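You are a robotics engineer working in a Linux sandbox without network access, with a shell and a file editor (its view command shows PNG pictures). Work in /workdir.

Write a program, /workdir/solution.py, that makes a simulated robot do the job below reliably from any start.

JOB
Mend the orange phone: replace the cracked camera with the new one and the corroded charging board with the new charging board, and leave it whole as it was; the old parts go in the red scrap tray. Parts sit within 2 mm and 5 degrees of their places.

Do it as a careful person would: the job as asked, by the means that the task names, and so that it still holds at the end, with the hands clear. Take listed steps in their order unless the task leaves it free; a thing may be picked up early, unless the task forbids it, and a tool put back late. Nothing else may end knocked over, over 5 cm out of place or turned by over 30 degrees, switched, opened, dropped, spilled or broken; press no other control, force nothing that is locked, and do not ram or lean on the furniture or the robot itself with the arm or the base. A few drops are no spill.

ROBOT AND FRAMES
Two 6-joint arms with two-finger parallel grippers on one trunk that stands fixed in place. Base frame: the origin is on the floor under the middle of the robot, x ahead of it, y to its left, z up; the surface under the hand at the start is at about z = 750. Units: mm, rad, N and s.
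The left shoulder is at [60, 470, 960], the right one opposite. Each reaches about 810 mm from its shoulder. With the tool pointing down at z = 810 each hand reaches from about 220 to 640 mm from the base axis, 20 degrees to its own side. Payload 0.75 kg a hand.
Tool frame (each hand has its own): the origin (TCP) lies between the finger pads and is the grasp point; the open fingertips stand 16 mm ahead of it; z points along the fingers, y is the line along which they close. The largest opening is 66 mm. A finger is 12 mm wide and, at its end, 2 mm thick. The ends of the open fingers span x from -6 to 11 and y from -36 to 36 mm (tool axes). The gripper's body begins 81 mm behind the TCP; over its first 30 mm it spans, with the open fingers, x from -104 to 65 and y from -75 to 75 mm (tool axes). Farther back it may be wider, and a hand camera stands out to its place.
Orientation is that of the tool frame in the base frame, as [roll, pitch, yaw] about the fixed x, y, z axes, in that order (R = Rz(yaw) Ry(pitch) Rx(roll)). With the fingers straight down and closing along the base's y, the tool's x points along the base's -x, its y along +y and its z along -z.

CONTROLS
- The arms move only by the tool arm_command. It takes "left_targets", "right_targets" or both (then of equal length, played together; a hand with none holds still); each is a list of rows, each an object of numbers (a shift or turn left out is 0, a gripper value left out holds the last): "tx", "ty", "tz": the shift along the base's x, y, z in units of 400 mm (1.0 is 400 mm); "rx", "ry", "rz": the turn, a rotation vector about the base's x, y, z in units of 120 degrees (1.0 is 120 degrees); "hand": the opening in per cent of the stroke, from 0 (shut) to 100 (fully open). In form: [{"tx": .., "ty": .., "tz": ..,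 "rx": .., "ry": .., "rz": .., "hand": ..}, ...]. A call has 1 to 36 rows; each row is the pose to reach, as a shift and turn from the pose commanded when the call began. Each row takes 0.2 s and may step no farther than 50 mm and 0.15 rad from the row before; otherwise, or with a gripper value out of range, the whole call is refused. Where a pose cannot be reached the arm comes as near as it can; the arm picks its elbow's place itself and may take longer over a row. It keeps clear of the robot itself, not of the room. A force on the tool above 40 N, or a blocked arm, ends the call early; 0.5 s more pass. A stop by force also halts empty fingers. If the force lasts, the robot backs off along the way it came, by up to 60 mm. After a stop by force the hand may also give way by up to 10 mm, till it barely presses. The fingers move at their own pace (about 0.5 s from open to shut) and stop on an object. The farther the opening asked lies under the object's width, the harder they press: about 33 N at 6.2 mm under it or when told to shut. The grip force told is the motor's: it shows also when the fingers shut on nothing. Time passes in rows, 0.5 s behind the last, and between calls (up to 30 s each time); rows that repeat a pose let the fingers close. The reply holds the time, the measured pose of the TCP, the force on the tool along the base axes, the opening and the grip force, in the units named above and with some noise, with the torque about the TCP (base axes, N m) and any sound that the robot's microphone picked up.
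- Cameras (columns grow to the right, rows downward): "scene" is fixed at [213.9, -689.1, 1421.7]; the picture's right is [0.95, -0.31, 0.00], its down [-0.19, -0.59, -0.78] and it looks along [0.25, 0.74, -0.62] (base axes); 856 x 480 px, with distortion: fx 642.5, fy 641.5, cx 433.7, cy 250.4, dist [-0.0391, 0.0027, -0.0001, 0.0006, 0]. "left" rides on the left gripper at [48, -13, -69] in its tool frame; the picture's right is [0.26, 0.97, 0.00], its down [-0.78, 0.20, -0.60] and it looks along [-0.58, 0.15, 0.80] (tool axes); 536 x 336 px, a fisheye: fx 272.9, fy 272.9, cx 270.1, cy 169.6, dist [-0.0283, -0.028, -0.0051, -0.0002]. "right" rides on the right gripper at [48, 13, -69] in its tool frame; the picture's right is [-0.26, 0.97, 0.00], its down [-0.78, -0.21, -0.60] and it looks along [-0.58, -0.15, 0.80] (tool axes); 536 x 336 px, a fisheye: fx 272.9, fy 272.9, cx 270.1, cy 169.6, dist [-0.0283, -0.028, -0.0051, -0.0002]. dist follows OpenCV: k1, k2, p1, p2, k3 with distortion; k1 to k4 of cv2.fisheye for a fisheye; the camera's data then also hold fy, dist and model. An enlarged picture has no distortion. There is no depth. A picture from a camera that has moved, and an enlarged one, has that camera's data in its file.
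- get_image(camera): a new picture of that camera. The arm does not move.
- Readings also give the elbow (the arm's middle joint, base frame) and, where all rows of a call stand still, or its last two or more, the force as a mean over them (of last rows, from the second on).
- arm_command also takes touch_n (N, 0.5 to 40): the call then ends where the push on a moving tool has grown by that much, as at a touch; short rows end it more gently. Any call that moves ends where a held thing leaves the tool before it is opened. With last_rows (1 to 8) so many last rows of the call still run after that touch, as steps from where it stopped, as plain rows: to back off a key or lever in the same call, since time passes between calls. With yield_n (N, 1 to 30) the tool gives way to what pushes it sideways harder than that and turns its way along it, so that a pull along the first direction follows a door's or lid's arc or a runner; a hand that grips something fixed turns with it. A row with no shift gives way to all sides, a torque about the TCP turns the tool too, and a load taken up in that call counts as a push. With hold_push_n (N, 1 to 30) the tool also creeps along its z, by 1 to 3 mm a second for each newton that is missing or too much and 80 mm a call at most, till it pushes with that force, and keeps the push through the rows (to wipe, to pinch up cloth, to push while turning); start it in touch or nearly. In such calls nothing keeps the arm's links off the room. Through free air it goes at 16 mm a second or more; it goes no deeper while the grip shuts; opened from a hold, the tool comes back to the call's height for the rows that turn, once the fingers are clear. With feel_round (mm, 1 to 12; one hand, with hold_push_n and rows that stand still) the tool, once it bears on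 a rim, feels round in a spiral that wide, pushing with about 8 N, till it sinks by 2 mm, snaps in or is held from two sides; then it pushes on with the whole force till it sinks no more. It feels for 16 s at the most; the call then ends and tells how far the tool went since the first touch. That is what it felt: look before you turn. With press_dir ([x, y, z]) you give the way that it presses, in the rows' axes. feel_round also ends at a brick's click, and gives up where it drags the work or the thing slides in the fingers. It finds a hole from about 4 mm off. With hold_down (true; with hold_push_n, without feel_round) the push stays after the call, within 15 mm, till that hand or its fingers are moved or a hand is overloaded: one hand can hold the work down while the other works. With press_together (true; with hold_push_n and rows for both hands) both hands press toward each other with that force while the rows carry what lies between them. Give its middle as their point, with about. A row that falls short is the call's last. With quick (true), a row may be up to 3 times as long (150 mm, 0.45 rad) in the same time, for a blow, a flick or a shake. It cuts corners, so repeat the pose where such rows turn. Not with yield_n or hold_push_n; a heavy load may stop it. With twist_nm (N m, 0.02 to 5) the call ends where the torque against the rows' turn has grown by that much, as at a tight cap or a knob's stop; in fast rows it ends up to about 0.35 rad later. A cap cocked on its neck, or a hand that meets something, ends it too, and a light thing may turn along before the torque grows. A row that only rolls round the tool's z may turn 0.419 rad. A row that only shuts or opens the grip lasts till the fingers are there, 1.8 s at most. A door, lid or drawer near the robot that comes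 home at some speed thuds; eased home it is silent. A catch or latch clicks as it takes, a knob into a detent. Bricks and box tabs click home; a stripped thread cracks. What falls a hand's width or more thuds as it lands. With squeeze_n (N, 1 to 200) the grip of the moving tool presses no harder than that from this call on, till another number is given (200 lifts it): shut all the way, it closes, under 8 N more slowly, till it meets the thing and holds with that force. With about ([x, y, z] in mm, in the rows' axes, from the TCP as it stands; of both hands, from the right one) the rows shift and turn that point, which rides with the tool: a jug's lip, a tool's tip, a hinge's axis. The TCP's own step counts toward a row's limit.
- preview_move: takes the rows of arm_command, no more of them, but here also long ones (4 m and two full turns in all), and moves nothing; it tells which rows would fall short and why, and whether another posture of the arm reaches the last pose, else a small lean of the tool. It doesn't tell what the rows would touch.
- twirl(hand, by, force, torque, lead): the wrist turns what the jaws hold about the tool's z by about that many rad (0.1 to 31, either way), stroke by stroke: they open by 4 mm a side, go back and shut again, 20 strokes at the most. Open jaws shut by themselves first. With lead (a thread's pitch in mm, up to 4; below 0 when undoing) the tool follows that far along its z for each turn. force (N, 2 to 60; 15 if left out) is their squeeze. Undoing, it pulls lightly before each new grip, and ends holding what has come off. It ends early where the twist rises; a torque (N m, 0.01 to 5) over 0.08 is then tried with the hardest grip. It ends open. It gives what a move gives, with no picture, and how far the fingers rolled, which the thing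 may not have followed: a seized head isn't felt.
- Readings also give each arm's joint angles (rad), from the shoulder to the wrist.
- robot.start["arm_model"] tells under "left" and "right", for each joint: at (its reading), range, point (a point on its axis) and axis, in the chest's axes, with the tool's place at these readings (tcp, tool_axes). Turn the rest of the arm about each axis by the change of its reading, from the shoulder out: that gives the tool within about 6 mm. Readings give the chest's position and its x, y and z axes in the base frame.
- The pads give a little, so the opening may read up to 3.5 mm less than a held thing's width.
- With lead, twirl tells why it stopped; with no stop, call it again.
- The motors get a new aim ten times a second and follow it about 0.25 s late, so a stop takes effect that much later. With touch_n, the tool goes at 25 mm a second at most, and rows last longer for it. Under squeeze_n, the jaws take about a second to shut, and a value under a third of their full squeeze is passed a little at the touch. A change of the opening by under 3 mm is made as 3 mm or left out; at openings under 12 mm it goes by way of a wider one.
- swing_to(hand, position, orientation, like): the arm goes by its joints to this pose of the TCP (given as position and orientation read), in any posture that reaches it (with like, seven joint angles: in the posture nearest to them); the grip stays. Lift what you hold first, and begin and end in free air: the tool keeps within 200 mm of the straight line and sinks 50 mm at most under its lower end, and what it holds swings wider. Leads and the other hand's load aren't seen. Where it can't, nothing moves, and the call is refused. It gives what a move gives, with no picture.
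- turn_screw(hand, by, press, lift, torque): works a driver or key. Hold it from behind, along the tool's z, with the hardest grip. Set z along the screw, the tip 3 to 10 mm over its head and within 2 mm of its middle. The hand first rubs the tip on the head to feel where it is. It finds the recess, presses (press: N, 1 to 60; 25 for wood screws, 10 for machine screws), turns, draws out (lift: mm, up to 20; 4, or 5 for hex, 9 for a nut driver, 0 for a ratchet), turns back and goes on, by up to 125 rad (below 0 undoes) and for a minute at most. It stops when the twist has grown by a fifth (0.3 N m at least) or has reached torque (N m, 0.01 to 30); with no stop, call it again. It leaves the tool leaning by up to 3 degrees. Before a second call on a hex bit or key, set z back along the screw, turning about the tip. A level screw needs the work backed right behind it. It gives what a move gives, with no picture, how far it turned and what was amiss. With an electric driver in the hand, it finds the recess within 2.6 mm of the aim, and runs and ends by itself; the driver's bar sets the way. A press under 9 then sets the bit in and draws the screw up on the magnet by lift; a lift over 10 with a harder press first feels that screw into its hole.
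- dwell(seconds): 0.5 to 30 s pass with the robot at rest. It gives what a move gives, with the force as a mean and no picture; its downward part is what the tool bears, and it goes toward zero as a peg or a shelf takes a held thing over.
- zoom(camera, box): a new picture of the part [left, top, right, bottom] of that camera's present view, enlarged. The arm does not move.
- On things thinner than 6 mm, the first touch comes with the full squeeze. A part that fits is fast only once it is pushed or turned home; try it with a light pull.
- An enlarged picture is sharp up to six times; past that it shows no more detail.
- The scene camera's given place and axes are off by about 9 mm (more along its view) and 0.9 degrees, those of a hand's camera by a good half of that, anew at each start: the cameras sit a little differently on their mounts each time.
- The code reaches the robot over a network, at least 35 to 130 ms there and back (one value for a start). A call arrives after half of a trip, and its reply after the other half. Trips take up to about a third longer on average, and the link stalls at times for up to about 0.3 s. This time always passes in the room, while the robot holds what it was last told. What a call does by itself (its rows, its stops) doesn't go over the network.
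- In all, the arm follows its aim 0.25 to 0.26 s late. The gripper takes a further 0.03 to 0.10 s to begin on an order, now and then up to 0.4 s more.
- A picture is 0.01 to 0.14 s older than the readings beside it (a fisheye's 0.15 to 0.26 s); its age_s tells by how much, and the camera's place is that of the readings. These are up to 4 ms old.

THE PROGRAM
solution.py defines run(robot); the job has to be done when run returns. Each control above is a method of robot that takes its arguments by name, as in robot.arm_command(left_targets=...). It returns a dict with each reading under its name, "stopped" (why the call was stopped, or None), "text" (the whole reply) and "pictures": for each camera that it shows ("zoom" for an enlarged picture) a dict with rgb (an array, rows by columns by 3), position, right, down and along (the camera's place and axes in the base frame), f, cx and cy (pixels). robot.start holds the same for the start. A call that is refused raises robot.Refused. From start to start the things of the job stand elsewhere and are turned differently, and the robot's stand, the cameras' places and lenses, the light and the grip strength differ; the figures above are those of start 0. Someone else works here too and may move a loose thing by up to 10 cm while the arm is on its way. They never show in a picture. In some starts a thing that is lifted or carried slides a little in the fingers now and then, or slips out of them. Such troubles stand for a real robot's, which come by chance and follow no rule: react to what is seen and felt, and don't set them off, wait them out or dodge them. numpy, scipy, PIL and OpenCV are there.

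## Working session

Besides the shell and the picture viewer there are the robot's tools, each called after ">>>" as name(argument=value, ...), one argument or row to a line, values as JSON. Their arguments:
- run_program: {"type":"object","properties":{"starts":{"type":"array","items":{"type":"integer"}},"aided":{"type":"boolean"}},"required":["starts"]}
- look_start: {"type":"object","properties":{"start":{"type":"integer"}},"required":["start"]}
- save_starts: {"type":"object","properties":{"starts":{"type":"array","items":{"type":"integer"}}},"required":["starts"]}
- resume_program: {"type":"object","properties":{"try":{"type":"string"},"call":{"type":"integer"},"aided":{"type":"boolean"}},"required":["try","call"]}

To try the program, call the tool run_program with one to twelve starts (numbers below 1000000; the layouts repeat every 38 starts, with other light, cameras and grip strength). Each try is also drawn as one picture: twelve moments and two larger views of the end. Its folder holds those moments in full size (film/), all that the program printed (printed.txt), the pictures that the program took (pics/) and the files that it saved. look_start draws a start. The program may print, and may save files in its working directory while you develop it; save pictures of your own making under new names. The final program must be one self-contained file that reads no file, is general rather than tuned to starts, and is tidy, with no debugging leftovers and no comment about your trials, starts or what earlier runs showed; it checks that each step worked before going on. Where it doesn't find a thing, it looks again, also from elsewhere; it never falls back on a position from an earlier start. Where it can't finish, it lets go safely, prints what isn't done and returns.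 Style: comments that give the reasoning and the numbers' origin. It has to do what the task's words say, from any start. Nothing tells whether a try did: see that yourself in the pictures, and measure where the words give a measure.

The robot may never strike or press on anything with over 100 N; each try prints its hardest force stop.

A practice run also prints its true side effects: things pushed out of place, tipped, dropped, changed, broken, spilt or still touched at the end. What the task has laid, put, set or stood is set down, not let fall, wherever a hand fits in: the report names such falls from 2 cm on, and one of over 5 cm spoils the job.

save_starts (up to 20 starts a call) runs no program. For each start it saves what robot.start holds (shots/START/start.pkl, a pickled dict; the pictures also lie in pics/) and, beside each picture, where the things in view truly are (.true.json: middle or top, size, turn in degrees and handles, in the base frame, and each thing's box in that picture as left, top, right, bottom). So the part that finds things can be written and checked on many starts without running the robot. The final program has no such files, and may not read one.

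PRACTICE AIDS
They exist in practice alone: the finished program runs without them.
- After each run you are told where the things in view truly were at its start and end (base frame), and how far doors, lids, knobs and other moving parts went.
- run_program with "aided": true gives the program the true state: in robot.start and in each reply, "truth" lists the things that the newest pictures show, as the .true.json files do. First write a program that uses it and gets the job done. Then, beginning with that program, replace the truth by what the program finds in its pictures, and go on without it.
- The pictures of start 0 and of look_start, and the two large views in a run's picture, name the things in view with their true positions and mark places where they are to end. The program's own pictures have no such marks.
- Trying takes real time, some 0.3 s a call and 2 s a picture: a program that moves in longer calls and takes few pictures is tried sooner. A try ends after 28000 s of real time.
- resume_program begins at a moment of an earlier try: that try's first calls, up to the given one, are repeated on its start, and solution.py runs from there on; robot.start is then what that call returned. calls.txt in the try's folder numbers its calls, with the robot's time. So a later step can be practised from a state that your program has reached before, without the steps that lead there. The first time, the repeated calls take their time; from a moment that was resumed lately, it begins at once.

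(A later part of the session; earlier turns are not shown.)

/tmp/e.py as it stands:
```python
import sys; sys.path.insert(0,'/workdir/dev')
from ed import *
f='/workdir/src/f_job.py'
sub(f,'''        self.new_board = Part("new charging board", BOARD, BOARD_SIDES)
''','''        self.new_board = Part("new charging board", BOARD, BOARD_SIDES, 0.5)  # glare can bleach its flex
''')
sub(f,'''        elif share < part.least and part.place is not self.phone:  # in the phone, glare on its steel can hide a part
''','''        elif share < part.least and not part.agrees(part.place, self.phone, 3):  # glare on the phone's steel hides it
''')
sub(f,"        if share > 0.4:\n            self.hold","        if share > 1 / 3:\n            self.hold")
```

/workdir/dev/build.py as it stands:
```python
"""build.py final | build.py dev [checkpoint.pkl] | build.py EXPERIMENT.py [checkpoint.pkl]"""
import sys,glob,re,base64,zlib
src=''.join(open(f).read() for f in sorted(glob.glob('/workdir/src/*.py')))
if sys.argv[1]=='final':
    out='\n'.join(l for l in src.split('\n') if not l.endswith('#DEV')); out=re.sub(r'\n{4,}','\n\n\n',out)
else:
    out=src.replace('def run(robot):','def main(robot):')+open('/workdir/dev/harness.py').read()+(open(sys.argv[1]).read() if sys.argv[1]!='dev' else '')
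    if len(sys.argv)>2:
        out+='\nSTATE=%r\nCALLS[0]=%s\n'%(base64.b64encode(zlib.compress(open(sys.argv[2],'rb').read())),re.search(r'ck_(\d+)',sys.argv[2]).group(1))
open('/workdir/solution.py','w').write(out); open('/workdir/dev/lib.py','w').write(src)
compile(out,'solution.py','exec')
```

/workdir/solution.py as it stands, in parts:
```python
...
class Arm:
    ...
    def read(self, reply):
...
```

```bash
cd /workdir && cat src/d_arm.py src/e_hand.py
```

```text
# ---------------------------------------------------------------- arm

JOINTS = [0, 1, 3, 4, 5, 6]  # of the seven readings; the third is no joint
STIFFNESS = np.array([45, 280, 240, 11, 39, 12]) * 1e3  # N mm / rad, from presses on the mat
# A joint moves only while its aim lies outside this band (rad) round it, measured by small steps.
BAND = np.array([5.2, 3.3, 6.7, 1.9, 1.9, 5.9]) * 1e-3
# The arm's weight shifts and widens the bands, by so much for each mm that the tool stands out from the joint.
SAG = np.array([0, 43.5, 32, 40, 20, 0]) * 1e-6
DRAG = np.array([0, 19.7, 0, 0, 0, 0]) * 1e-6
IDLE = np.array([1, 1, 1.5, 3, 1, 5]) * 1e-3  # rad, each worth about half a millimetre
SCATTER = spread(0.5, 0.13)  # by this much the same move ends elsewhere each time
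ROW = spread(45, 7.5)  # the longest step that is asked of one row
ELBOW_LEAST = 0.5  # rad; the elbow is straight at 0.2, and near that it answers poorly
WRIST = 200.0  # from the TCP back to the wrist
FULL_REACH = 600.0  # from shoulder to wrist, with the elbow bent that little
REACH = FULL_REACH - 10  # what is planned with, since corrections need some room
TABLE = 750.0


class Arm:
    """One arm: its kinematics, what its pictures have taught about them, and exact moves.

    Poses are in the station's frame. The readings are some degrees off, which is modelled by
    offsets of the joints, the base and the hand; what is left at the last look is added as it is.
    """

    def __init__(self, robot, side, sounds):
        self.robot, self.side, self.sounds = robot, side, sounds
        model, chest = robot.start["arm_model"][side], np.array(robot.start["chest position"])
        self.zero = np.array(model["at"])[JOINTS]
        self.points = np.array(model["point"])[JOINTS] + chest
        self.axes = unit(np.array(model["axis"])[JOINTS])
        self.home = pose(model["tcp"] + chest, Rotation.from_matrix(np.transpose(model["tool_axes"])).as_matrix())
        self.read(robot.start)
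        self.aim = self.q.copy()
        self.bias = np.zeros(6)  # what SAG misses, learned on the way
        self.base = flat(0, 0, -TABLE)  # the base frame in the station's frame
        self.errors = np.zeros(18)
        self.rest = np.zeros(6)
        self.looks = []
        camera = View(robot.start["pictures"][side]).pose
        self.mount = inv(self.reading) @ camera

    # -- kinematics

    def forward(self, q):
        """The tool's pose in the base frame by the readings q, and its Jacobian."""
        motion, points, axes = np.eye(4), [], []
        for point, axis, angle in zip(self.points, self.axes, q - self.zero):
            points.append(carry(motion, point))
            axes.append(motion[:3, :3] @ axis)
            turn = rot(axis * angle)
            motion = motion @ pose(point - turn @ point, turn)
        tool = motion @ self.home
        return tool, np.vstack([np.cross(axes, tool[:3, 3] - np.array(points)).T, np.transpose(axes)])

    def modelled(self, q, errors):
        """The same in the station's frame, with these errors of the joints, the base and the hand (six each)."""
        tool, jacobian = self.forward(q + errors[:6])
        base = small(errors[6:12]) @ self.base
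        return base @ tool @ small(errors[12:]), np.kron(np.eye(2), base[:3, :3]) @ jacobian

    def truly(self, q):
        """The same by all that the pictures have taught."""
        tool, jacobian = self.modelled(q, self.errors)
        return shifted(tool, self.rest), jacobian

    @property
    def tool(self):
        return self.truly(self.q)[0]

    def solve(self, goal, q=None, model=None):
        """The readings at which the tool is at goal; None if the arm does not reach it."""
        q = np.array(self.q if q is None else q)
        if model is None:
            model, q[2] = self.truly, max(q[2], ELBOW_LEAST)
        scale = np.array([1, 1, 1, 200, 200, 200])
        for _ in range(40):
            tool, jacobian = model(q)
            miss, jacobian = gap(goal, tool) * scale, jacobian * scale[:, None]
            if norm(miss) < 0.01:
                return q
            step = np.linalg.solve(jacobian.T @ jacobian + np.eye(6), jacobian.T @ miss)
            q += step * min(1, 0.2 / abs(step).max())
        return None

    @property
    def shoulder(self):
        return carry(small(self.errors[6:12]) @ self.base, self.points[1]) + self.rest[:3]

    def reach(self, tools):
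        """From the shoulder to the wrist, for each of these poses."""
        return tools[..., :3, :] @ inv(small(self.errors[12:])) @ (0, 0, -WRIST, 1) - self.shoulder

    def strain(self, tools):
        """How awkward each of these poses is for the arm; infinite where it is out of bounds."""
        reach = self.reach(tools)
        stretch, heading, lean = norm(reach, axis=-1), heading_of(tools), np.arccos(np.clip(-tools[..., 2, 2], -1, 1))
        skew = heading - np.arctan2(reach[..., 1], reach[..., 0]) / 2
        strain = (np.maximum(stretch - 565, 0) / 20) ** 2 + (lean / (14 * DEG)) ** 2 + (skew / (70 * DEG)) ** 2
        strain += np.maximum(300 - stretch, 0) / 10  # folded this far, the arm nearly lines up forearm and tool
        within = (stretch > 180) & (stretch < REACH) & (abs(heading) < 102 * DEG) & (lean < 48 * DEG)
        return np.where(within, strain, np.inf)

    def learn(self, tool):
        """Take in that the tool is now seen to be at this pose."""
        fresh = all(abs(q - self.q).max() > 0.06 for q, _ in self.looks)
        if fresh:
            self.looks = self.looks[-24:] + [(self.q.copy(), tool)]
            expected = np.r_[np.array([2, 1, 1, 5, 3, 5]) * DEG, spread((15, 15, 5), (0.3, 0.3, 2)), spread(3, 1)]

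            def misses(scaled):
                return np.concatenate([gap(seen, self.modelled(q, scaled * expected)[0]) / spread(0.5, 0.15)
                                       for q, seen in self.looks] + [scaled])
            self.errors = least_squares(misses, self.errors / expected, max_nfev=4).x * expected
        self.rest = gap(tool, self.modelled(self.q, self.errors)[0])

    # -- calls

    def read(self, reply):
        side = self.side
        axes = Rotation.from_euler("xyz", reply[side + "_orientation"]).as_matrix()
        self.reading = pose(reply[side + "_position"], axes)
        # The pose is told ten times as finely as the angles, so they are worked back from it.
        rough = np.array(reply[side + "_joint angles"])[JOINTS]
        q = self.solve(self.reading, rough, self.forward)
        self.q = rough if q is None else q
        self.force = np.array(reply[side + "_wrist_force"])  #DEV
        self.opening = reply[side + "_opening"]
        self.listen(reply)

    def listen(self, reply):
        for line in reply["text"].splitlines():
            if line.startswith("heard: "):
                self.sounds += line[len("heard: "):].split(", ")

    def call(self, control, **arguments):
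        try:
            reply = control(**arguments)
        except self.robot.Refused as refusal:
            raise Mishap(f"the {self.side} arm refused a move: {refusal}") from None
        self.read(reply)
        return reply

    def swing(self, goal):
        """Go to a pose of the base frame by the joints, after which the aim is known exactly."""
        angles = Rotation.from_matrix(goal[:3, :3]).as_euler("xyz")
        self.call(self.robot.swing_to, hand=self.side, position=goal[:3, 3].tolist(), orientation=angles.tolist())
        aim = self.solve(goal, self.q, self.forward)
        self.aim = self.q.copy() if aim is None else aim

    def reset(self):
        """Learn the aim anew where the arm stands; a stop leaves it in doubt."""
        self.swing(self.forward(self.q + self.lead(0))[0])

    def send(self, aims, opening=None):
        """Play a row for each of these aims (joint angles), and more where they lie far apart."""
        steps = []
        for start, end in zip([self.aim] + aims, aims):
            change = gap(self.forward(end)[0], self.forward(start)[0]) / ROW
            count = 1 + int(max(norm(change[:3]), norm(change[3:])))
            steps += [start + (end - start) * k / count for k in range(1, count + 1)]
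        for first in range(0, len(steps), 36):
            start, rows = self.forward(self.aim)[0], []
            for aim in steps[first:first + 36]:
                change = gap(self.forward(aim)[0], start) / spread(400, 120)
                rows.append(dict(zip(("tx", "ty", "tz", "rx", "ry", "rz"), change.tolist())))
                if opening is not None:
                    rows[-1]["hand"] = float(np.clip(100 * opening / STROKE, 0, 100))
            reply = self.call(self.robot.arm_command, **{self.side + "_targets": rows})
            self.aim = aim
            if reply["stopped"] or "out of reach" in reply["text"]:
                self.aim = self.q + np.clip(0, self.lead(-1), self.lead(1))
                raise Mishap(reply["stopped"] or "a row fell short")

    def fingers(self, opening):
        """Open or shut the fingers with the arm at ease, so that the jolt does not move it."""
        self.send([self.q + self.lead(0)] * 3, opening)

    # -- exact moves

    def lead(self, way, q=None):
        """How far the aims must lie from the joints for these to move this way (-1, 0 or 1 each)."""
        levers = self.forward(self.q if q is None else q)[1][2]
        return SAG * levers + self.bias + way * (BAND + DRAG * abs(levers))

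    def follow(self, path, opening=None, free=True, least=IDLE):
        """Go along these readings, with each joint's aim leading it by its friction band.

        A joint that has less than the least to go is left where it sticks, or keeps its lead.
        """
        last = ([self.q] + path)[-2]
        easing = [path[-1] + share * (last - path[-1]) for share in (0.35, 0.12, 0)]  # or the joints overshoot
        path = np.array([self.q, *path[:-1], *easing])
        way, turned, aims = np.zeros(6), path[0], []
        for k in range(1, len(path)):
            ahead = path[k:] - path[k - 1]
            beyond = abs(ahead) > least
            onward = np.where(beyond.any(0), np.sign(ahead[beyond.argmax(0), range(6)]), way)
            way, turned = onward, np.where(onward == way, turned, path[k - 1])
            if not aims:
                aims.append(path[0] + self.lead(way))  # take up the slack first, so that the path is straight
            aims.append(path[k] + self.lead(way, path[k]))
        self.send(aims + [aims[-1]], opening)
        if free:  # from the joints that have surely moved; slowly, since one move is mostly scatter
            self.bias += 0.06 * (path[-1] - self.q) * (abs(path[-1] - turned) > 0.006)
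        note("follow", self.side, path[0], path[-1], self.q, way, turned, free, len(path), np.r_[self.bias, BAND], self.forward(self.q)[1][2])  #DEV

    def path(self, goals, pace):
        """The readings along straight lines through these poses, bent inward where the arm is too short."""
        path, now, q = [], self.tool, self.q
        for goal in goals:
            change = gap(goal, now)
            count = int(np.ceil(max(norm(change[:3]) / pace, norm(change[3:]) / 0.08, 1)))
            for k in range(1, count + 1):
                tool = shifted(now, change * k / count)
                reach = self.reach(tool)
                q = self.solve(shifted(tool, unit(reach) * min(0, FULL_REACH - norm(reach))), q)
                if q is None or q[2] < ELBOW_LEAST - 0.15:
                    raise Mishap("a place is out of the arm's reach")
                path.append(q)
            now = goal
        return path

    def move(self, *goals, pace=25.0, opening=None, free=True):
        """Go along straight lines through these poses, pace mm a row."""
        self.follow(self.path(goals, pace), opening, free)

    def slant(self):
        """The way the tool goes, for each mm of height, when the shoulder alone turns."""
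        way = self.truly(self.q)[1][:, 1]
        return way / way[2]

    def settle(self, goal, within, tries, slanted=False, free=True):
        """Nudge the joints till the tool is within these bounds (mm, rad) of the goal.

        Every joint that is moved misses a little, so as few as will do are moved. With slanted,
        what counts sideways is how far the tool is from the shoulder's arc through the goal.
        """
        measure = np.eye(6)
        measure[:2, 2] = -self.slant()[:2] * slanted
        measure /= within[:, None]
        for attempt in range(tries + 1):
            tool, jacobian = self.truly(self.q)
            miss, jacobian = measure @ gap(goal, tool), measure @ jacobian
            if abs(miss).max() < 1 or attempt == tries:
                note("settle", attempt, miss * within)  #DEV
                return abs(miss).max() < 1
            scatter = inv(self.forward(self.q)[1]) * SCATTER
            options = []
            for pattern in range(1, 64):
                chosen = [j for j in range(6) if pattern >> j & 1]
                step = np.zeros(6)
                step[chosen] = np.linalg.lstsq(jacobian[:, chosen], miss, rcond=None)[0]
                cost = norm(miss - jacobian @ step) ** 2 + norm(jacobian[:, chosen] @ scatter[chosen]) ** 2
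                options.append((cost, pattern, step))
            self.follow([self.q + min(options)[2]], free=free, least=1e-4)

    def sink(self, depth):
        """Go down by the shoulder alone: the other joints stick, so the tool cannot stray sideways."""
        turn = -np.eye(6)[1] * depth / self.truly(self.q)[1][2, 1]
        self.follow([self.q + share * turn for share in (0.35, 0.7, 1)], free=False, least=1e-4)

    def bear(self, forces):
        """Push straight down with the fingertips, harder step by step (N), till a snap is heard.

        The joints' known stiffness gives the force far better than the readings do.
        """
        q, snaps = self.q, self.sounds.count("snap")
        tool, jacobian = self.truly(q)
        give = jacobian.T @ np.r_[0, 0, -1, np.cross(tool[:3, :3] @ TIPS, (0, 0, -1))] / STIFFNESS
        band = self.lead(1) - self.lead(0)
        for force in forces:
            aim = q + force * give + self.lead(np.clip(force * give / band, -1, 1))
            self.send([(self.aim + aim) / 2] + [aim] * 3)
            note("bear", force, gap(self.tool, tool)[:3], self.force)  #DEV
            if self.sounds.count("snap") > snaps:
                return
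        self.send([(self.aim + self.q + self.lead(0)) / 2] + [self.q + self.lead(0)] * 2)


# ---------------------------------------------------------------- looking with a hand

# Boxes of the hand camera's picture; the fingertips are near column 268, row 105.
WIDE, MIDDLE = [70, 20, 470, 280], [120, 10, 420, 200]
PICTURE_AGE = 0.2  # s; the hand cameras' pictures are about this much older than the readings
SWING_HEIGHT = 125.0  # a swing may dip by 50 mm, and the fingertips must still clear the phone


def facing(heading, lean=0.0):
    """The tool's axes with the fingers down, or leaning so that they point a little ahead."""
    return rot((0, 0, heading)) @ rot((0, -lean, 0)) @ DOWN


class Hand(Arm):
    """An arm that tells from its camera where its tool truly is."""

    def __init__(self, robot, side, sounds):
        super().__init__(robot, side, sounds)
        picture = robot.start["pictures"][side]
        self.centre, self.f = (picture["cx"], picture["cy"]), picture["f"]
        self.size = np.array(picture["rgb"].shape[1::-1])
        self.sign = 1 if side == "left" else -1
        self.looked = None  # the tool's pose at the last look
        self.calibrated = False

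    def view(self, box):
        """An enlarged picture, which unlike the fisheye's own has no distortion."""
        reply = self.robot.zoom(camera=self.side, box=box)
        self.listen(reply)
        view = View(reply["pictures"]["zoom"])
        self.attach([view])
        return view

    def attach(self, views):
        """Give the views the poses of the camera and the fingers, as these are now believed to be."""
        for view in views:
            view.pose, view.fingers = self.tool @ self.mount, (finger_shape(self.opening), self.tool)

    def box(self, point, radius):
        """The part of the fisheye's picture that shows this much round a point."""
        ray = carry(inv(self.tool @ self.mount), point)
        half = np.clip(self.f * radius / norm(ray), 90, 150) * np.array([1, 0.7])
        middle = np.clip(self.centre + self.f * unit(ray[:2]) * np.arccos(unit(ray)[2]), half, self.size - half)
        return [int(v) for v in np.r_[middle - half, middle + half]]

    def park(self):
        """Rise clear of the bench and go to the robot's side, out of the other arm's way."""
        if self.tool[2, 3] < SWING_HEIGHT:
            self.move(shifted(self.tool, (0, 0, SWING_HEIGHT - self.tool[2, 3])))
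        self.swing(pose((300, 300 * self.sign, 1050), DOWN))

    def enter(self, point):
        """Swing in over the bench and come down to where the grid round this point shows well."""
        high, low = self.gaze(point, SWING_HEIGHT, 0), self.gaze(point, 80, 0)
        q = None if high is None or low is None else self.solve(high)
        if q is None:
            raise Mishap("a place is out of the arm's reach")
        self.swing(self.forward(q)[0])
        self.move(low)
        self.looked = None
        if not self.calibrated:
            self.calibrate()

    def calibrate(self):
        """Find where the camera sits on the hand from the outline of the fingers."""
        ahead, shots = pose(axes=self.mount[:3, :3].T), []
        for opening in (40, STROKE):
            self.fingers(opening)
            shots += [(self.view(box), finger_edges(self.opening)) for box in (WIDE, MIDDLE)]

        def fitted(place):
            sightings = [(view, ahead, edges.moved(pose(-place))) for view, edges in shots]
            found, share = fit_edges(sightings, spread((6, 4, 6), 0.5))
            return inv(ahead @ found @ pose(-place)), share

        # Its given place is off by about 5 mm each way, and from over twice that a fit may take the wrong
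        # edge of a finger. So fits are begun all round it, and the best is repeated from where it ends.
        starts = self.mount[:3, 3] + 12 * np.vstack([np.zeros(3), np.eye(3), -np.eye(3)])
        mount, _ = max(map(fitted, starts), key=lambda fit: fit[1])
        mount, share = fitted(mount[:3, 3])
        note("mount", mount[:3, 3], rotvec(inv(mount) @ self.mount) / DEG, share)  #DEV
        if share < 0.7:
            raise Mishap("the fingers do not stand out from what is behind them")
        self.mount, self.calibrated = mount, True

    def align(self, views, tool, edges, scene, sigma, search=True):
        """Fit the tool's pose, from a guess, to these edges: the pose and the share of them seen."""
        self.rest = gap(tool, self.modelled(self.q, self.errors)[0])
        self.attach(views)
        shown = [seen_edges(view, scene + [view.fingers], edges).moved(inv(tool)) for view in views]
        found, share = fit_edges([(view, inv(self.mount), seen) for view, seen in zip(views, shown)], sigma, search)
        return tool @ inv(found), share * min(1, sum(map(len, shown)) / 60)

    def locate(self, fixed, scene, boxes):
        """Look, and correct the tool's pose by the mat's grid and the things that stand fast."""
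        time.sleep(PICTURE_AGE)  # or the first picture may show the end of the move
        views, guess = [self.view(box) for box in boxes], self.tool
        things, landmarks = (Edges.join(shape.edges.moved(place) for shape, place in some) for some in (fixed, scene))
        # Seen flatter than 35 degrees, the phone's edges crowd together and mislead the fit by up to 2 mm.
        things = things.only(unit(views[0].pose[:3, 3] - things.points)[:, 2] > np.sin(35 * DEG))
        edges = Edges.join([things, grid_edges(guess[:2, 3], 70 + guess[2, 3])])
        tool, share = guess, 0
        if self.looks:  # the farther the hand has come since the last look, the more it may be off
            way = np.inf if self.looked is None else norm(gap(guess, self.looked) / spread(50, 15))
            tool, share = self.align(views, guess, edges, scene, spread(1, 0.35) * min(1 + way, 4.5))
        # The bare readings may be 12 mm and 10 degrees off. A right fit shows about 0.8 of the edges, a wrong one 0.4.
        for sought, sigma in ((edges, spread(6, 2.5)), (landmarks, spread(8, 3)), (edges, spread(6, 5))):
            if share < (0.6 if self.looks else 0.75):
                rough, _ = self.align(views, guess, sought, scene, sigma)
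                other = self.align(views, rough, edges, scene, spread(2, 0.7))
                tool, share = other if other[1] > share + 0.08 else (tool, share)
        least = 0.45 if self.looks else 0.6
        if scene and not self.looks:  # the grid repeats, so what the other hand has found must tell the square
            squares = [shifted(tool, way) for way in lattice(np.zeros(3), GRID, GRID)]
            votes = [self.align(views, square, landmarks, scene, spread(0.5, 0.2), False)[1] for square in squares]
            note("squares", np.array(votes))  #DEV
            if max(votes) > 0.55:
                tool, least = squares[np.argmax(votes)], 0.45
        if norm(tool[:3, 3] - guess[:3, 3]) > 0.7:  # other edges are hidden from there
            tool, share = self.align(views, tool, edges, scene, spread(1, 0.35), False)
        note("located", self.side, tool[:3, 3], gap(tool, guess)[:3], gap(tool, guess)[3:] / DEG, round(share, 2))  #DEV
        if share < least:
            self.rest = gap(guess, self.modelled(self.q, self.errors)[0])
            raise Mishap("the mat's grid is not to be seen")
        self.learn(tool)
        self.looked = tool
        self.attach(views)
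        for view in views:  #DEV
            note("view", view, self.tool, self.opening)  #DEV
        return views

    def gaze(self, point, height, turn):
        """A pose, the fingertips at this height, from which the point shows between the fingers.

        The hand faces the point from the shoulder's side, or from this far round it.
        """
        toward = (point - self.shoulder)[:2]
        lean = np.clip((norm(toward) - 340) / 5, -25, 0) * DEG  # back, near the shoulder, to keep the wrist out
        axes = facing(np.arctan2(toward[1], toward[0]) + turn, lean)
        camera = self.mount[:3, 3]
        drop = height - point[2] + TIP - camera[2]
        for slope in np.arange(0.6, 1.5, 0.1):  # ahead over down; the tips themselves are at 0.5
            tool = pose(point - axes @ (camera + drop * np.array([-slope, -camera[1] / 85, 1])), axes)
            if np.isfinite(self.strain(tool)):
                return tool
        return None
```

```bash
cd /workdir && sed -i "s#f='/workdir/src/f_job.py'#f='src/f_job.py'#" /tmp/e.py && python3 /tmp/e.py && cp -r src /tmp/src_bak14 && python3 dev/build.py final && wc solution.py && grep -n -i -E "DEV|note\(|truth|pickle|open\(" solution.py; awk 'length>120' solution.py | wc -l; python3 -c "import ast;ast.parse(open('solution.py').read())"; python3 -m pyflakes solution.py 2>&1 | head; cp solution.py /tmp/solution_final_v3.py
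```

```text
 1809 12334 94217 solution.py
118:    """Standard deviations of a pose: one or three values each for shift and turn."""
0
python3.13: No module named pyflakes
```

>>> run_program(
  starts=[2014,2015,2016,2017,2018,2019,2020,2021,2022,2023,2024,2025],
  aided=false,
)

```text
start 2014: the program ran to its end; ended at 1030 s after 594 calls; force stops 0; side effects: none; picture: runs/049_start2014/film.png
truly, at the start (base frame, mm): phone chassis middle [450.0, -94.0, 782.0], turned -90.0 degrees; new camera middle [401.0, 51.0, 764.0], turned -90.0 degrees; new charging board middle [339.0, 51.0, 763.0], turned -90.0 degrees; phone back middle [450.0, -94.0, 786.0], turned -90.0 degrees; cracked camera middle [501.0, -77.0, 786.0], turned -90.0 degrees; red scrap tray top [520.0, 51.0, 754.0], turned -90.0 degrees; battery cell middle [325.0, -355.0, 763.0], turned -90.0 degrees; battery cell middle [325.0, -389.0, 763.0], turned -90.0 degrees; battery cell middle [325.0, -423.0, 763.0], turned -90.0 degrees; contact plate middle [440.0, -400.0, 762.0], turned -90.0 degrees; cleaning caddy middle [450.0, 247.0, 761.0], turned -90.0 degrees; scrap tray middle [520.0, 51.0, 760.0], turned -90.0 degrees; battery cell middle [325.0, -457.0, 763.0], turned -90.0 degrees; battery cell middle [325.0, -491.0, 763.0], turned -90.0 degrees; cell spacer middle [545.0, -400.0, 760.0], turned -90.0 degrees; leaflet middle [707.0, -111.0, 883.0], turned -86.0 degrees
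truly, at the end (base frame, mm): phone chassis middle [450.0, -94.0, 782.0], turned -90.0 degrees; new camera middle [501.0, -77.0, 786.0], turned -90.0 degrees; new charging board middle [428.0, -93.0, 785.0], turned -89.0 degrees; phone back middle [450.0, -94.0, 786.0], turned -90.0 degrees; cracked camera middle [489.0, 34.0, 757.0], turned -44.0 degrees; corroded charging board middle [516.0, 45.0, 756.0], turned -135.0 degrees; red scrap tray top [520.0, 51.0, 754.0], turned -90.0 degrees; battery cell middle [325.0, -355.0, 763.0], turned -90.0 degrees; battery cell middle [325.0, -389.0, 763.0], turned -90.0 degrees; battery cell middle [325.0, -423.0, 763.0], turned -90.0 degrees; battery cell middle [325.0, -457.0, 763.0], turned -90.0 degrees; contact plate middle [440.0, -400.0, 762.0], turned -90.0 degrees; cleaning caddy middle [450.0, 247.0, 761.0], turned -90.0 degrees; battery cell middle [325.0, -491.0, 763.0], turned -90.0 degrees; battery cell middle [325.0, -525.0, 763.0], turned -90.0 degrees; cell spacer middle [545.0, -400.0, 760.0], turned -90.0 degrees
Trying again: stopped in row 8 (right hand): the held thing left the tool; the commanded pose is now the measured one
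Trying again: stopped in row 9 (right hand): the held thing left the tool; the commanded pose is now the measured one
Trying again: stopped in row 13 (right hand): the held thing left the tool; the commanded pose is now the measured one
Trying again: stopped in row 19 (right hand): the held thing left the tool; the commanded pose is now the measured one
Trying again: the phone back is not where it was
The phone is mended.

start 2015: the program ran to its end; ended at 1312 s after 710 calls; force stops 0; side effects: none; picture: runs/049_start2015/film.png
truly, at the start (base frame, mm): phone chassis middle [500.0, -144.0, 782.0], turned -90.0 degrees; new camera middle [451.0, 1.0, 764.0], turned -90.0 degrees; new charging board middle [389.0, 1.0, 763.0], turned -90.0 degrees; phone back middle [500.0, -144.0, 786.0], turned -90.0 degrees; red scrap tray top [565.0, -16.0, 754.0], turned 78.0 degrees; cleaning caddy middle [500.0, 197.0, 761.0], turned -90.0 degrees; battery cell middle [375.0, -405.0, 763.0], turned -90.0 degrees; battery cell middle [375.0, -439.0, 763.0], turned -90.0 degrees; scrap tray middle [565.0, -16.0, 760.0], turned 78.0 degrees; battery cell middle [375.0, -473.0, 763.0], turned -90.0 degrees; contact plate middle [490.0, -450.0, 762.0], turned -90.0 degrees; battery cell middle [375.0, -507.0, 763.0], turned -90.0 degrees; battery cell middle [375.0, -541.0, 763.0], turned -90.0 degrees; battery cell middle [375.0, -575.0, 763.0], turned -90.0 degrees; cell spacer middle [595.0, -450.0, 760.0], turned -90.0 degrees
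truly, at the end (base frame, mm): phone chassis middle [500.0, -144.0, 782.0], turned -90.0 degrees; new charging board middle [478.0, -144.0, 785.0], turned -90.0 degrees; phone back middle [500.0, -144.0, 786.0], turned -90.0 degrees; cracked camera middle [534.0, -27.0, 760.0], turned -51.0 degrees; corroded charging board middle [574.0, -11.0, 756.0], turned -60.0 degrees; red scrap tray top [565.0, -16.0, 754.0], turned 78.0 degrees; battery cell middle [375.0, -405.0, 763.0], turned -90.0 degrees; battery cell middle [375.0, -439.0, 763.0], turned -90.0 degrees; battery cell middle [375.0, -473.0, 763.0], turned -90.0 degrees; battery cell middle [375.0, -507.0, 763.0], turned -90.0 degrees; contact plate middle [490.0, -450.0, 762.0], turned -90.0 degrees; cleaning caddy middle [500.0, 197.0, 761.0], turned -90.0 degrees; battery cell middle [375.0, -541.0, 763.0], turned -90.0 degrees; polishing cloth middle [487.0, 489.0, 769.0], its own corners [[447.0, 489.0, 751.0], [506.0, 413.0, 751.0], [430.0, 514.0, 776.0], [505.0, 609.0, 751.0]], 23% lying open; battery cell middle [375.0, -575.0, 763.0], turned -90.0 degrees; cell spacer middle [595.0, -450.0, 760.0], turned -90.0 degrees
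Trying again: the mainboard cover is not where it was
Trying again: stopped in row 14 (right hand): the held thing left the tool; the commanded pose is now the measured one
Stopped: there is no way to take the cracked camera and put it in the scrap tray. Not done: the last check.

start 2016: the program ran to its end; ended at 898 s after 544 calls; force stops 0; side effects: none; picture: runs/049_start2016/film.png
truly, at the start (base frame, mm): phone chassis middle [450.0, -94.0, 782.0], turned -90.0 degrees; new camera middle [401.0, 51.0, 764.0], turned -90.0 degrees; new charging board middle [339.0, 51.0, 763.0], turned -90.0 degrees; phone back middle [450.0, -94.0, 786.0], turned -90.0 degrees; cracked camera middle [501.0, -77.0, 786.0], turned -90.0 degrees; red scrap tray top [520.0, 51.0, 754.0], turned -90.0 degrees; scrap tray middle [520.0, 51.0, 760.0], turned -90.0 degrees; cleaning caddy middle [450.0, 247.0, 761.0], turned -90.0 degrees; battery cell middle [325.0, -355.0, 763.0], turned -90.0 degrees; battery cell middle [325.0, -389.0, 763.0], turned -90.0 degrees; battery cell middle [325.0, -423.0, 763.0], turned -90.0 degrees; contact plate middle [440.0, -400.0, 762.0], turned -90.0 degrees; battery cell middle [325.0, -457.0, 763.0], turned -90.0 degrees; battery cell middle [325.0, -491.0, 763.0], turned -90.0 degrees; cell spacer middle [545.0, -400.0, 760.0], turned -90.0 degrees; battery cell middle [325.0, -525.0, 763.0], turned -90.0 degrees
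truly, at the end (base frame, mm): phone chassis middle [450.0, -94.0, 782.0], turned -90.0 degrees; new camera middle [501.0, -77.0, 786.0], turned -90.0 degrees; new charging board middle [428.0, -94.0, 785.0], turned -90.0 degrees; phone back middle [450.0, -94.0, 786.0], turned -90.0 degrees; cracked camera middle [492.0, 38.0, 757.0], turned -45.0 degrees; corroded charging board middle [535.0, 46.0, 756.0], turned -135.0 degrees; red scrap tray top [520.0, 51.0, 754.0], turned -90.0 degrees; battery cell middle [325.0, -355.0, 763.0], turned -90.0 degrees; battery cell middle [325.0, -389.0, 763.0], turned -90.0 degrees; battery cell middle [325.0, -423.0, 763.0], turned -90.0 degrees; battery cell middle [325.0, -457.0, 763.0], turned -90.0 degrees; contact plate middle [440.0, -400.0, 762.0], turned -90.0 degrees; cleaning caddy middle [450.0, 247.0, 761.0], turned -90.0 degrees; battery cell middle [325.0, -491.0, 763.0], turned -90.0 degrees; battery cell middle [325.0, -525.0, 763.0], turned -90.0 degrees; cell spacer middle [545.0, -400.0, 760.0], turned -90.0 degrees
The phone is mended.

start 2017: the program ran to its end; ended at 1061 s after 646 calls; force stops 0; side effects: none; picture: runs/049_start2017/film.png
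truly, at the start (base frame, mm): phone chassis middle [500.0, -94.0, 782.0], turned -90.0 degrees; new camera middle [451.0, 51.0, 764.0], turned -90.0 degrees; new charging board middle [389.0, 51.0, 763.0], turned -90.0 degrees; phone back middle [500.0, -94.0, 786.0], turned -90.0 degrees; red scrap tray top [590.0, 43.0, 754.0], turned -172.0 degrees; cleaning caddy middle [500.0, 247.0, 761.0], turned -90.0 degrees; scrap tray middle [590.0, 43.0, 760.0], turned -172.0 degrees; battery cell middle [375.0, -355.0, 763.0], turned -90.0 degrees; battery cell middle [375.0, -389.0, 763.0], turned -90.0 degrees; battery cell middle [375.0, -423.0, 763.0], turned -90.0 degrees; contact plate middle [490.0, -400.0, 762.0], turned -90.0 degrees; battery cell middle [375.0, -457.0, 763.0], turned -90.0 degrees
truly, at the end (base frame, mm): phone chassis middle [500.0, -94.0, 782.0], turned -90.0 degrees; new charging board middle [478.0, -94.0, 785.0], turned -89.0 degrees; phone back middle [500.0, -94.0, 786.0], turned -90.0 degrees; cracked camera middle [565.0, 69.0, 757.0], turned -120.0 degrees; corroded charging board middle [600.0, 28.0, 756.0], turned -135.0 degrees; red scrap tray top [590.0, 43.0, 754.0], turned -172.0 degrees; battery cell middle [375.0, -355.0, 763.0], turned -90.0 degrees; battery cell middle [375.0, -389.0, 763.0], turned -90.0 degrees; battery cell middle [375.0, -423.0, 763.0], turned -90.0 degrees; battery cell middle [375.0, -457.0, 763.0], turned -90.0 degrees; battery cell middle [375.0, -491.0, 763.0], turned -90.0 degrees; contact plate middle [490.0, -400.0, 762.0], turned -90.0 degrees; cleaning caddy middle [500.0, 247.0, 761.0], turned -90.0 degrees; battery cell middle [375.0, -525.0, 763.0], turned -90.0 degrees; polishing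 cloth middle [487.0, 539.0, 769.0], its own corners [[448.0, 539.0, 751.0], [506.0, 463.0, 751.0], [430.0, 564.0, 776.0], [505.0, 659.0, 751.0]], 23% lying open; cell spacer middle [595.0, -400.0, 760.0], turned -90.0 degrees
The phone is mended.

start 2018: the program ran to its end; ended at 702 s after 442 calls; force stops 0; side effects: none; picture: runs/049_start2018/film.png
truly, at the start (base frame, mm): phone chassis middle [450.0, -194.0, 782.0], turned -90.0 degrees; new camera middle [401.0, -49.0, 764.0], turned -90.0 degrees; new charging board middle [339.0, -49.0, 763.0], turned -90.0 degrees; phone back middle [450.0, -194.0, 786.0], turned -90.0 degrees; red scrap tray top [520.0, -49.0, 754.0], turned -90.0 degrees; cleaning caddy middle [450.0, 147.0, 761.0], turned -90.0 degrees; scrap tray middle [520.0, -49.0, 760.0], turned -90.0 degrees; battery cell middle [325.0, -455.0, 763.0], turned -90.0 degrees; battery cell middle [325.0, -489.0, 763.0], turned -90.0 degrees; battery cell middle [325.0, -523.0, 763.0], turned -90.0 degrees; contact plate middle [440.0, -500.0, 762.0], turned -90.0 degrees; battery cell middle [325.0, -557.0, 763.0], turned -90.0 degrees; battery cell middle [325.0, -591.0, 763.0], turned -90.0 degrees; cell spacer middle [545.0, -500.0, 760.0], turned -90.0 degrees; battery cell middle [325.0, -625.0, 763.0], turned -90.0 degrees
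truly, at the end (base frame, mm): phone chassis middle [450.0, -194.0, 782.0], turned -90.0 degrees; new camera middle [501.0, -177.0, 786.0], turned -90.0 degrees; new charging board middle [428.0, -194.0, 785.0], turned -90.0 degrees; phone back middle [450.0, -194.0, 786.0], turned -90.0 degrees; cracked camera middle [485.0, -69.0, 757.0], turned -60.0 degrees; corroded charging board middle [531.0, -43.0, 756.0], turned -60.0 degrees; red scrap tray top [520.0, -49.0, 754.0], turned -90.0 degrees; battery cell middle [325.0, -455.0, 763.0], turned -90.0 degrees; polishing cloth middle [437.0, 439.0, 769.0], its own corners [[398.0, 439.0, 751.0], [456.0, 363.0, 751.0], [380.0, 464.0, 776.0], [455.0, 559.0, 751.0]], 23% lying open; battery cell middle [325.0, -489.0, 763.0], turned -90.0 degrees; battery cell middle [325.0, -523.0, 763.0], turned -90.0 degrees; cleaning caddy middle [450.0, 147.0, 761.0], turned -90.0 degrees; contact plate middle [440.0, -500.0, 762.0], turned -90.0 degrees; battery cell middle [325.0, -557.0, 763.0], turned -90.0 degrees; battery cell middle [325.0, -591.0, 763.0], turned -90.0 degrees; cell spacer middle [545.0, -500.0, 760.0], turned -90.0 degrees
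The phone is mended.

start 2019: the program ran to its end; ended at 839 s after 512 calls; force stops 0; side effects: none; picture: runs/049_start2019/film.png
truly, at the start (base frame, mm): phone chassis middle [450.0, -194.0, 782.0], turned -90.0 degrees; new camera middle [401.0, -49.0, 764.0], turned -90.0 degrees; new charging board middle [339.0, -47.0, 763.0], turned -88.0 degrees; phone back middle [450.0, -194.0, 786.0], turned -90.0 degrees; red scrap tray top [549.0, -87.0, 754.0], turned -125.0 degrees; battery cell middle [325.0, -455.0, 763.0], turned -90.0 degrees; contact plate middle [440.0, -500.0, 762.0], turned -90.0 degrees; battery cell middle [325.0, -489.0, 763.0], turned -90.0 degrees; cleaning caddy middle [450.0, 147.0, 761.0], turned -90.0 degrees; battery cell middle [325.0, -523.0, 763.0], turned -90.0 degrees; cell spacer middle [545.0, -500.0, 760.0], turned -90.0 degrees; battery cell middle [325.0, -557.0, 763.0], turned -90.0 degrees; battery cell middle [325.0, -591.0, 763.0], turned -90.0 degrees; scrap tray middle [549.0, -87.0, 760.0], turned -125.0 degrees; battery cell middle [325.0, -625.0, 763.0], turned -90.0 degrees; power bank foot middle [465.0, -665.0, 762.0], turned -90.0 degrees
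truly, at the end (base frame, mm): phone chassis middle [450.0, -194.0, 782.0], turned -90.0 degrees; new camera middle [501.0, -177.0, 786.0], turned -90.0 degrees; new charging board middle [428.0, -194.0, 785.0], turned -90.0 degrees; phone back middle [450.0, -194.0, 786.0], turned -90.0 degrees; cracked camera middle [524.0, -102.0, 757.0], turned -60.0 degrees; corroded charging board middle [574.0, -101.0, 756.0], turned -44.0 degrees; red scrap tray top [549.0, -87.0, 754.0], turned -125.0 degrees; battery cell middle [325.0, -455.0, 763.0], turned -90.0 degrees; polishing cloth middle [437.0, 439.0, 769.0], its own corners [[398.0, 439.0, 751.0], [456.0, 363.0, 751.0], [380.0, 464.0, 776.0], [455.0, 559.0, 751.0]], 23% lying open; battery cell middle [325.0, -489.0, 763.0], turned -90.0 degrees; battery cell middle [325.0, -523.0, 763.0], turned -90.0 degrees; cleaning caddy middle [450.0, 147.0, 761.0], turned -90.0 degrees; contact plate middle [440.0, -500.0, 762.0], turned -90.0 degrees; battery cell middle [325.0, -557.0, 763.0], turned -90.0 degrees; battery cell middle [325.0, -591.0, 763.0], turned -90.0 degrees; cell spacer middle [545.0, -500.0, 760.0], turned -90.0 degrees
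Trying again: stopped in row 4 (right hand): the held thing left the tool; the commanded pose is now the measured one
Trying again: the speaker housing is not where it was
The phone is mended.

start 2020: the program ran to its end; ended at 786 s after 494 calls; force stops 0; side effects: none; picture: runs/049_start2020/film.png
truly, at the start (base frame, mm): phone chassis middle [450.0, -194.0, 782.0], turned -90.0 degrees; new camera middle [401.0, -49.0, 764.0], turned -90.0 degrees; new charging board middle [339.0, -49.0, 763.0], turned -90.0 degrees; phone back middle [450.0, -194.0, 786.0], turned -90.0 degrees; cracked camera middle [501.0, -177.0, 786.0], turned -90.0 degrees; red scrap tray top [549.0, -90.0, 754.0], turned -129.0 degrees; cleaning caddy middle [450.0, 147.0, 761.0], turned -90.0 degrees; scrap tray middle [549.0, -90.0, 760.0], turned -129.0 degrees; battery cell middle [325.0, -455.0, 763.0], turned -90.0 degrees; battery cell middle [325.0, -489.0, 763.0], turned -90.0 degrees; contact plate middle [440.0, -500.0, 762.0], turned -90.0 degrees; battery cell middle [325.0, -523.0, 763.0], turned -90.0 degrees; battery cell middle [325.0, -557.0, 763.0], turned -90.0 degrees; cell spacer middle [545.0, -500.0, 760.0], turned -90.0 degrees; battery cell middle [325.0, -591.0, 763.0], turned -90.0 degrees; battery cell middle [325.0, -625.0, 763.0], turned -90.0 degrees
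truly, at the end (base frame, mm): phone chassis middle [450.0, -194.0, 782.0], turned -90.0 degrees; new camera middle [501.0, -177.0, 786.0], turned -90.0 degrees; new charging board middle [428.0, -194.0, 785.0], turned -90.0 degrees; phone back middle [450.0, -194.0, 786.0], turned -90.0 degrees; cracked camera middle [529.0, -104.0, 757.0], turned -60.0 degrees; corroded charging board middle [573.0, -111.0, 756.0], turned -45.0 degrees; red scrap tray top [549.0, -90.0, 754.0], turned -129.0 degrees; battery cell middle [325.0, -455.0, 763.0], turned -90.0 degrees; battery cell middle [325.0, -489.0, 763.0], turned -90.0 degrees; polishing cloth middle [437.0, 439.0, 769.0], its own corners [[398.0, 439.0, 751.0], [456.0, 363.0, 751.0], [380.0, 464.0, 776.0], [455.0, 559.0, 751.0]], 23% lying open; battery cell middle [325.0, -523.0, 763.0], turned -90.0 degrees; cleaning caddy middle [450.0, 147.0, 761.0], turned -90.0 degrees; contact plate middle [440.0, -500.0, 762.0], turned -90.0 degrees; battery cell middle [325.0, -557.0, 763.0], turned -90.0 degrees; battery cell middle [325.0, -591.0, 763.0], turned -90.0 degrees; cell spacer middle [545.0, -500.0, 760.0], turned -90.0 degrees
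The phone is mended.

start 2021: the program ran to its end; ended at 847 s after 502 calls; force stops 0; side effects: none; picture: runs/049_start2021/film.png
truly, at the start (base frame, mm): phone chassis middle [450.0, -94.0, 782.0], turned -90.0 degrees; new camera middle [401.0, 51.0, 764.0], turned -90.0 degrees; new charging board middle [339.0, 51.0, 763.0], turned -90.0 degrees; phone back middle [450.0, -94.0, 786.0], turned -90.0 degrees; cracked camera middle [501.0, -77.0, 786.0], turned -90.0 degrees; red scrap tray top [490.0, 45.0, 754.0], turned 161.0 degrees; scrap tray middle [490.0, 45.0, 760.0], turned 161.0 degrees; cleaning caddy middle [450.0, 247.0, 761.0], turned -90.0 degrees; battery cell middle [325.0, -355.0, 763.0], turned -90.0 degrees; battery cell middle [325.0, -389.0, 763.0], turned -90.0 degrees; contact plate middle [440.0, -400.0, 762.0], turned -90.0 degrees; battery cell middle [325.0, -423.0, 763.0], turned -90.0 degrees; battery cell middle [325.0, -457.0, 763.0], turned -90.0 degrees; cell spacer middle [545.0, -400.0, 760.0], turned -90.0 degrees; battery cell middle [325.0, -491.0, 763.0], turned -90.0 degrees; battery cell middle [325.0, -525.0, 763.0], turned -90.0 degrees
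truly, at the end (base frame, mm): phone chassis middle [450.0, -94.0, 782.0], turned -90.0 degrees; new camera middle [501.0, -77.0, 786.0], turned -90.0 degrees; new charging board middle [428.0, -94.0, 785.0], turned -90.0 degrees; phone back middle [450.0, -94.0, 786.0], turned -90.0 degrees; cracked camera middle [462.0, 13.0, 757.0], turned -30.0 degrees; corroded charging board middle [499.0, 50.0, 756.0], turned -45.0 degrees; red scrap tray top [490.0, 45.0, 754.0], turned 161.0 degrees; battery cell middle [325.0, -355.0, 763.0], turned -90.0 degrees; battery cell middle [325.0, -389.0, 763.0], turned -90.0 degrees; battery cell middle [325.0, -423.0, 763.0], turned -90.0 degrees; battery cell middle [325.0, -457.0, 763.0], turned -90.0 degrees; contact plate middle [440.0, -400.0, 762.0], turned -90.0 degrees; cleaning caddy middle [450.0, 247.0, 761.0], turned -90.0 degrees; battery cell middle [325.0, -491.0, 763.0], turned -90.0 degrees; battery cell middle [325.0, -525.0, 763.0], turned -90.0 degrees; cell spacer middle [545.0, -400.0, 760.0], turned -90.0 degrees
The phone is mended.

start 2022: the program ran to its end; ended at 894 s after 541 calls; force stops 0; side effects: none; picture: runs/049_start2022/film.png
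truly, at the start (base frame, mm): phone chassis middle [450.0, -94.0, 782.0], turned -90.0 degrees; new camera middle [401.0, 51.0, 764.0], turned -90.0 degrees; new charging board middle [339.0, 51.0, 763.0], turned -90.0 degrees; phone back middle [450.0, -94.0, 786.0], turned -90.0 degrees; cracked camera middle [501.0, -77.0, 786.0], turned -90.0 degrees; red scrap tray top [520.0, 51.0, 754.0], turned -90.0 degrees; cleaning caddy middle [450.0, 247.0, 761.0], turned -90.0 degrees; battery cell middle [325.0, -355.0, 763.0], turned -90.0 degrees; scrap tray middle [520.0, 51.0, 760.0], turned -90.0 degrees; battery cell middle [325.0, -389.0, 763.0], turned -90.0 degrees; battery cell middle [325.0, -423.0, 763.0], turned -90.0 degrees; contact plate middle [440.0, -400.0, 762.0], turned -90.0 degrees; battery cell middle [325.0, -457.0, 763.0], turned -90.0 degrees; battery cell middle [325.0, -491.0, 763.0], turned -90.0 degrees; cell spacer middle [545.0, -400.0, 760.0], turned -90.0 degrees; battery cell middle [325.0, -525.0, 763.0], turned -90.0 degrees
truly, at the end (base frame, mm): phone chassis middle [450.0, -94.0, 782.0], turned -90.0 degrees; new camera middle [501.0, -77.0, 786.0], turned -90.0 degrees; new charging board middle [428.0, -94.0, 785.0], turned -90.0 degrees; phone back middle [450.0, -94.0, 786.0], turned -90.0 degrees; cracked camera middle [485.0, 26.0, 757.0], turned -30.0 degrees; corroded charging board middle [522.0, 55.0, 756.0], turned -105.0 degrees; red scrap tray top [520.0, 51.0, 754.0], turned -90.0 degrees; battery cell middle [325.0, -355.0, 763.0], turned -90.0 degrees; battery cell middle [325.0, -389.0, 763.0], turned -90.0 degrees; battery cell middle [325.0, -423.0, 763.0], turned -90.0 degrees; battery cell middle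 [325.0, -457.0, 763.0], turned -90.0 degrees; contact plate middle [440.0, -400.0, 762.0], turned -90.0 degrees; cleaning caddy middle [450.0, 247.0, 761.0], turned -90.0 degrees; battery cell middle [325.0, -491.0, 763.0], turned -90.0 degrees; battery cell middle [325.0, -525.0, 763.0], turned -90.0 degrees; cell spacer middle [545.0, -400.0, 760.0], turned -90.0 degrees
Trying again: the battery is not where it was
The phone is mended.

start 2023: the program ran to its end; ended at 1052 s after 658 calls; force stops 0; side effects: none; picture: runs/049_start2023/film.png
truly, at the start (base frame, mm): phone chassis middle [450.0, -94.0, 782.0], turned -90.0 degrees; new camera middle [401.0, 51.0, 764.0], turned -90.0 degrees; new charging board middle [339.0, 51.0, 763.0], turned -90.0 degrees; phone back middle [450.0, -94.0, 786.0], turned -90.0 degrees; red scrap tray top [520.0, 51.0, 754.0], turned -90.0 degrees; battery cell middle [325.0, -355.0, 763.0], turned -90.0 degrees; battery cell middle [325.0, -389.0, 763.0], turned -90.0 degrees; scrap tray middle [520.0, 51.0, 760.0], turned -90.0 degrees; contact plate middle [440.0, -400.0, 762.0], turned -90.0 degrees; cleaning caddy middle [450.0, 247.0, 761.0], turned -90.0 degrees; battery cell middle [325.0, -423.0, 763.0], turned -90.0 degrees; battery cell middle [325.0, -457.0, 763.0], turned -90.0 degrees; cell spacer middle [545.0, -400.0, 760.0], turned -90.0 degrees; battery cell middle [325.0, -491.0, 763.0], turned -90.0 degrees; battery cell middle [325.0, -525.0, 763.0], turned -90.0 degrees; power bank foot middle [465.0, -565.0, 762.0], turned -90.0 degrees
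truly, at the end (base frame, mm): phone chassis middle [450.0, -94.0, 782.0], turned -90.0 degrees; new camera middle [501.0, -77.0, 786.0], turned -90.0 degrees; new charging board middle [428.0, -94.0, 785.0], turned -90.0 degrees; phone back middle [450.0, -94.0, 786.0], turned -90.0 degrees; cracked camera middle [492.0, 36.0, 757.0], turned -45.0 degrees; corroded charging board middle [529.0, 47.0, 756.0], turned -135.0 degrees; red scrap tray top [520.0, 51.0, 754.0], turned -90.0 degrees; battery cell middle [325.0, -355.0, 763.0], turned -90.0 degrees; battery cell middle [325.0, -389.0, 763.0], turned -90.0 degrees; battery cell middle [325.0, -423.0, 763.0], turned -90.0 degrees; battery cell middle [325.0, -457.0, 763.0], turned -90.0 degrees; cleaning caddy middle [450.0, 247.0, 761.0], turned -90.0 degrees; contact plate middle [440.0, -400.0, 762.0], turned -90.0 degrees; battery cell middle [325.0, -491.0, 763.0], turned -90.0 degrees; battery cell middle [325.0, -525.0, 763.0], turned -90.0 degrees; polishing cloth middle [437.0, 539.0, 769.0], its own corners [[398.0, 539.0, 751.0], [456.0, 463.0, 751.0], [380.0, 564.0, 776.0], [455.0, 659.0, 751.0]], 23% lying open
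Trying again: stopped in row 3 (left hand): the held thing left the tool; the commanded pose is now the measured one
Trying again: the new charging board does not click in
The phone is mended.

start 2024: the program ran to its end; ended at 811 s after 505 calls; force stops 0; side effects: none; picture: runs/049_start2024/film.png
truly, at the start (base frame, mm): phone chassis middle [450.0, -94.0, 782.0], turned -90.0 degrees; new camera middle [401.0, 51.0, 764.0], turned -90.0 degrees; new charging board middle [339.0, 51.0, 763.0], turned -90.0 degrees; phone back middle [450.0, -94.0, 786.0], turned -90.0 degrees; red scrap tray top [520.0, 51.0, 754.0], turned -90.0 degrees; battery cell middle [325.0, -355.0, 763.0], turned -90.0 degrees; contact plate middle [440.0, -400.0, 762.0], turned -90.0 degrees; battery cell middle [325.0, -389.0, 763.0], turned -90.0 degrees; battery cell middle [325.0, -423.0, 763.0], turned -90.0 degrees; cell spacer middle [545.0, -400.0, 760.0], turned -90.0 degrees; scrap tray middle [520.0, 51.0, 760.0], turned -90.0 degrees; battery cell middle [325.0, -457.0, 763.0], turned -90.0 degrees; cleaning caddy middle [450.0, 247.0, 761.0], turned -90.0 degrees; battery cell middle [325.0, -491.0, 763.0], turned -90.0 degrees; battery cell middle [325.0, -525.0, 763.0], turned -90.0 degrees; power bank foot middle [465.0, -565.0, 762.0], turned -90.0 degrees
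truly, at the end (base frame, mm): phone chassis middle [450.0, -94.0, 782.0], turned -90.0 degrees; new camera middle [501.0, -77.0, 786.0], turned -90.0 degrees; new charging board middle [428.0, -94.0, 785.0], turned -90.0 degrees; phone back middle [450.0, -94.0, 786.0], turned -90.0 degrees; cracked camera middle [484.0, 26.0, 757.0], turned -30.0 degrees; corroded charging board middle [516.0, 51.0, 756.0], turned -120.0 degrees; red scrap tray top [520.0, 51.0, 754.0], turned -90.0 degrees; battery cell middle [325.0, -355.0, 763.0], turned -90.0 degrees; battery cell middle [325.0, -389.0, 763.0], turned -90.0 degrees; battery cell middle [325.0, -423.0, 763.0], turned -90.0 degrees; battery cell middle [325.0, -457.0, 763.0], turned -90.0 degrees; contact plate middle [440.0, -400.0, 762.0], turned -90.0 degrees; cleaning caddy middle [450.0, 247.0, 761.0], turned -90.0 degrees; battery cell middle [325.0, -491.0, 763.0], turned -90.0 degrees; battery cell middle [325.0, -525.0, 763.0], turned -90.0 degrees; cell spacer middle [545.0, -400.0, 760.0], turned -90.0 degrees
The phone is mended.

start 2025: the program ran to its end; ended at 791 s after 491 calls; force stops 0; side effects: none; picture: runs/049_start2025/film.png
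truly, at the start (base frame, mm): phone chassis middle [450.0, -144.0, 782.0], turned -90.0 degrees; new camera middle [401.0, 1.0, 764.0], turned -90.0 degrees; new charging board middle [338.0, 0.0, 763.0], turned -87.0 degrees; phone back middle [450.0, -144.0, 786.0], turned -90.0 degrees; cracked camera middle [501.0, -127.0, 786.0], turned -90.0 degrees; red scrap tray top [520.0, 1.0, 754.0], turned -90.0 degrees; contact plate middle [440.0, -450.0, 762.0], turned -90.0 degrees; cell spacer middle [545.0, -450.0, 760.0], turned -90.0 degrees; battery cell middle [325.0, -405.0, 763.0], turned -90.0 degrees; battery cell middle [325.0, -439.0, 763.0], turned -90.0 degrees; battery cell middle [325.0, -473.0, 763.0], turned -90.0 degrees; battery cell middle [325.0, -507.0, 763.0], turned -90.0 degrees; battery cell middle [325.0, -541.0, 763.0], turned -90.0 degrees; power bank foot middle [465.0, -615.0, 762.0], turned -90.0 degrees; battery cell middle [325.0, -575.0, 763.0], turned -90.0 degrees; scrap tray middle [520.0, 1.0, 760.0], turned -90.0 degrees
truly, at the end (base frame, mm): phone chassis middle [450.0, -144.0, 782.0], turned -90.0 degrees; new camera middle [501.0, -127.0, 786.0], turned -90.0 degrees; new charging board middle [428.0, -144.0, 785.0], turned -90.0 degrees; phone back middle [450.0, -144.0, 786.0], turned -90.0 degrees; cracked camera middle [486.0, -18.0, 757.0], turned -60.0 degrees; corroded charging board middle [536.0, 7.0, 756.0], turned -45.0 degrees; red scrap tray top [520.0, 1.0, 754.0], turned -90.0 degrees; battery cell middle [325.0, -405.0, 763.0], turned -90.0 degrees; battery cell middle [325.0, -439.0, 763.0], turned -90.0 degrees; battery cell middle [325.0, -473.0, 763.0], turned -90.0 degrees; cleaning caddy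 middle [450.0, 197.0, 761.0], turned -90.0 degrees; contact plate middle [440.0, -450.0, 762.0], turned -90.0 degrees; battery cell middle [325.0, -507.0, 763.0], turned -90.0 degrees; polishing cloth middle [437.0, 489.0, 769.0], its own corners [[398.0, 489.0, 751.0], [456.0, 413.0, 751.0], [380.0, 514.0, 776.0], [455.0, 609.0, 751.0]], 23% lying open; battery cell middle [325.0, -541.0, 763.0], turned -90.0 degrees; battery cell middle [325.0, -575.0, 763.0], turned -90.0 degrees
The phone is mended.
```

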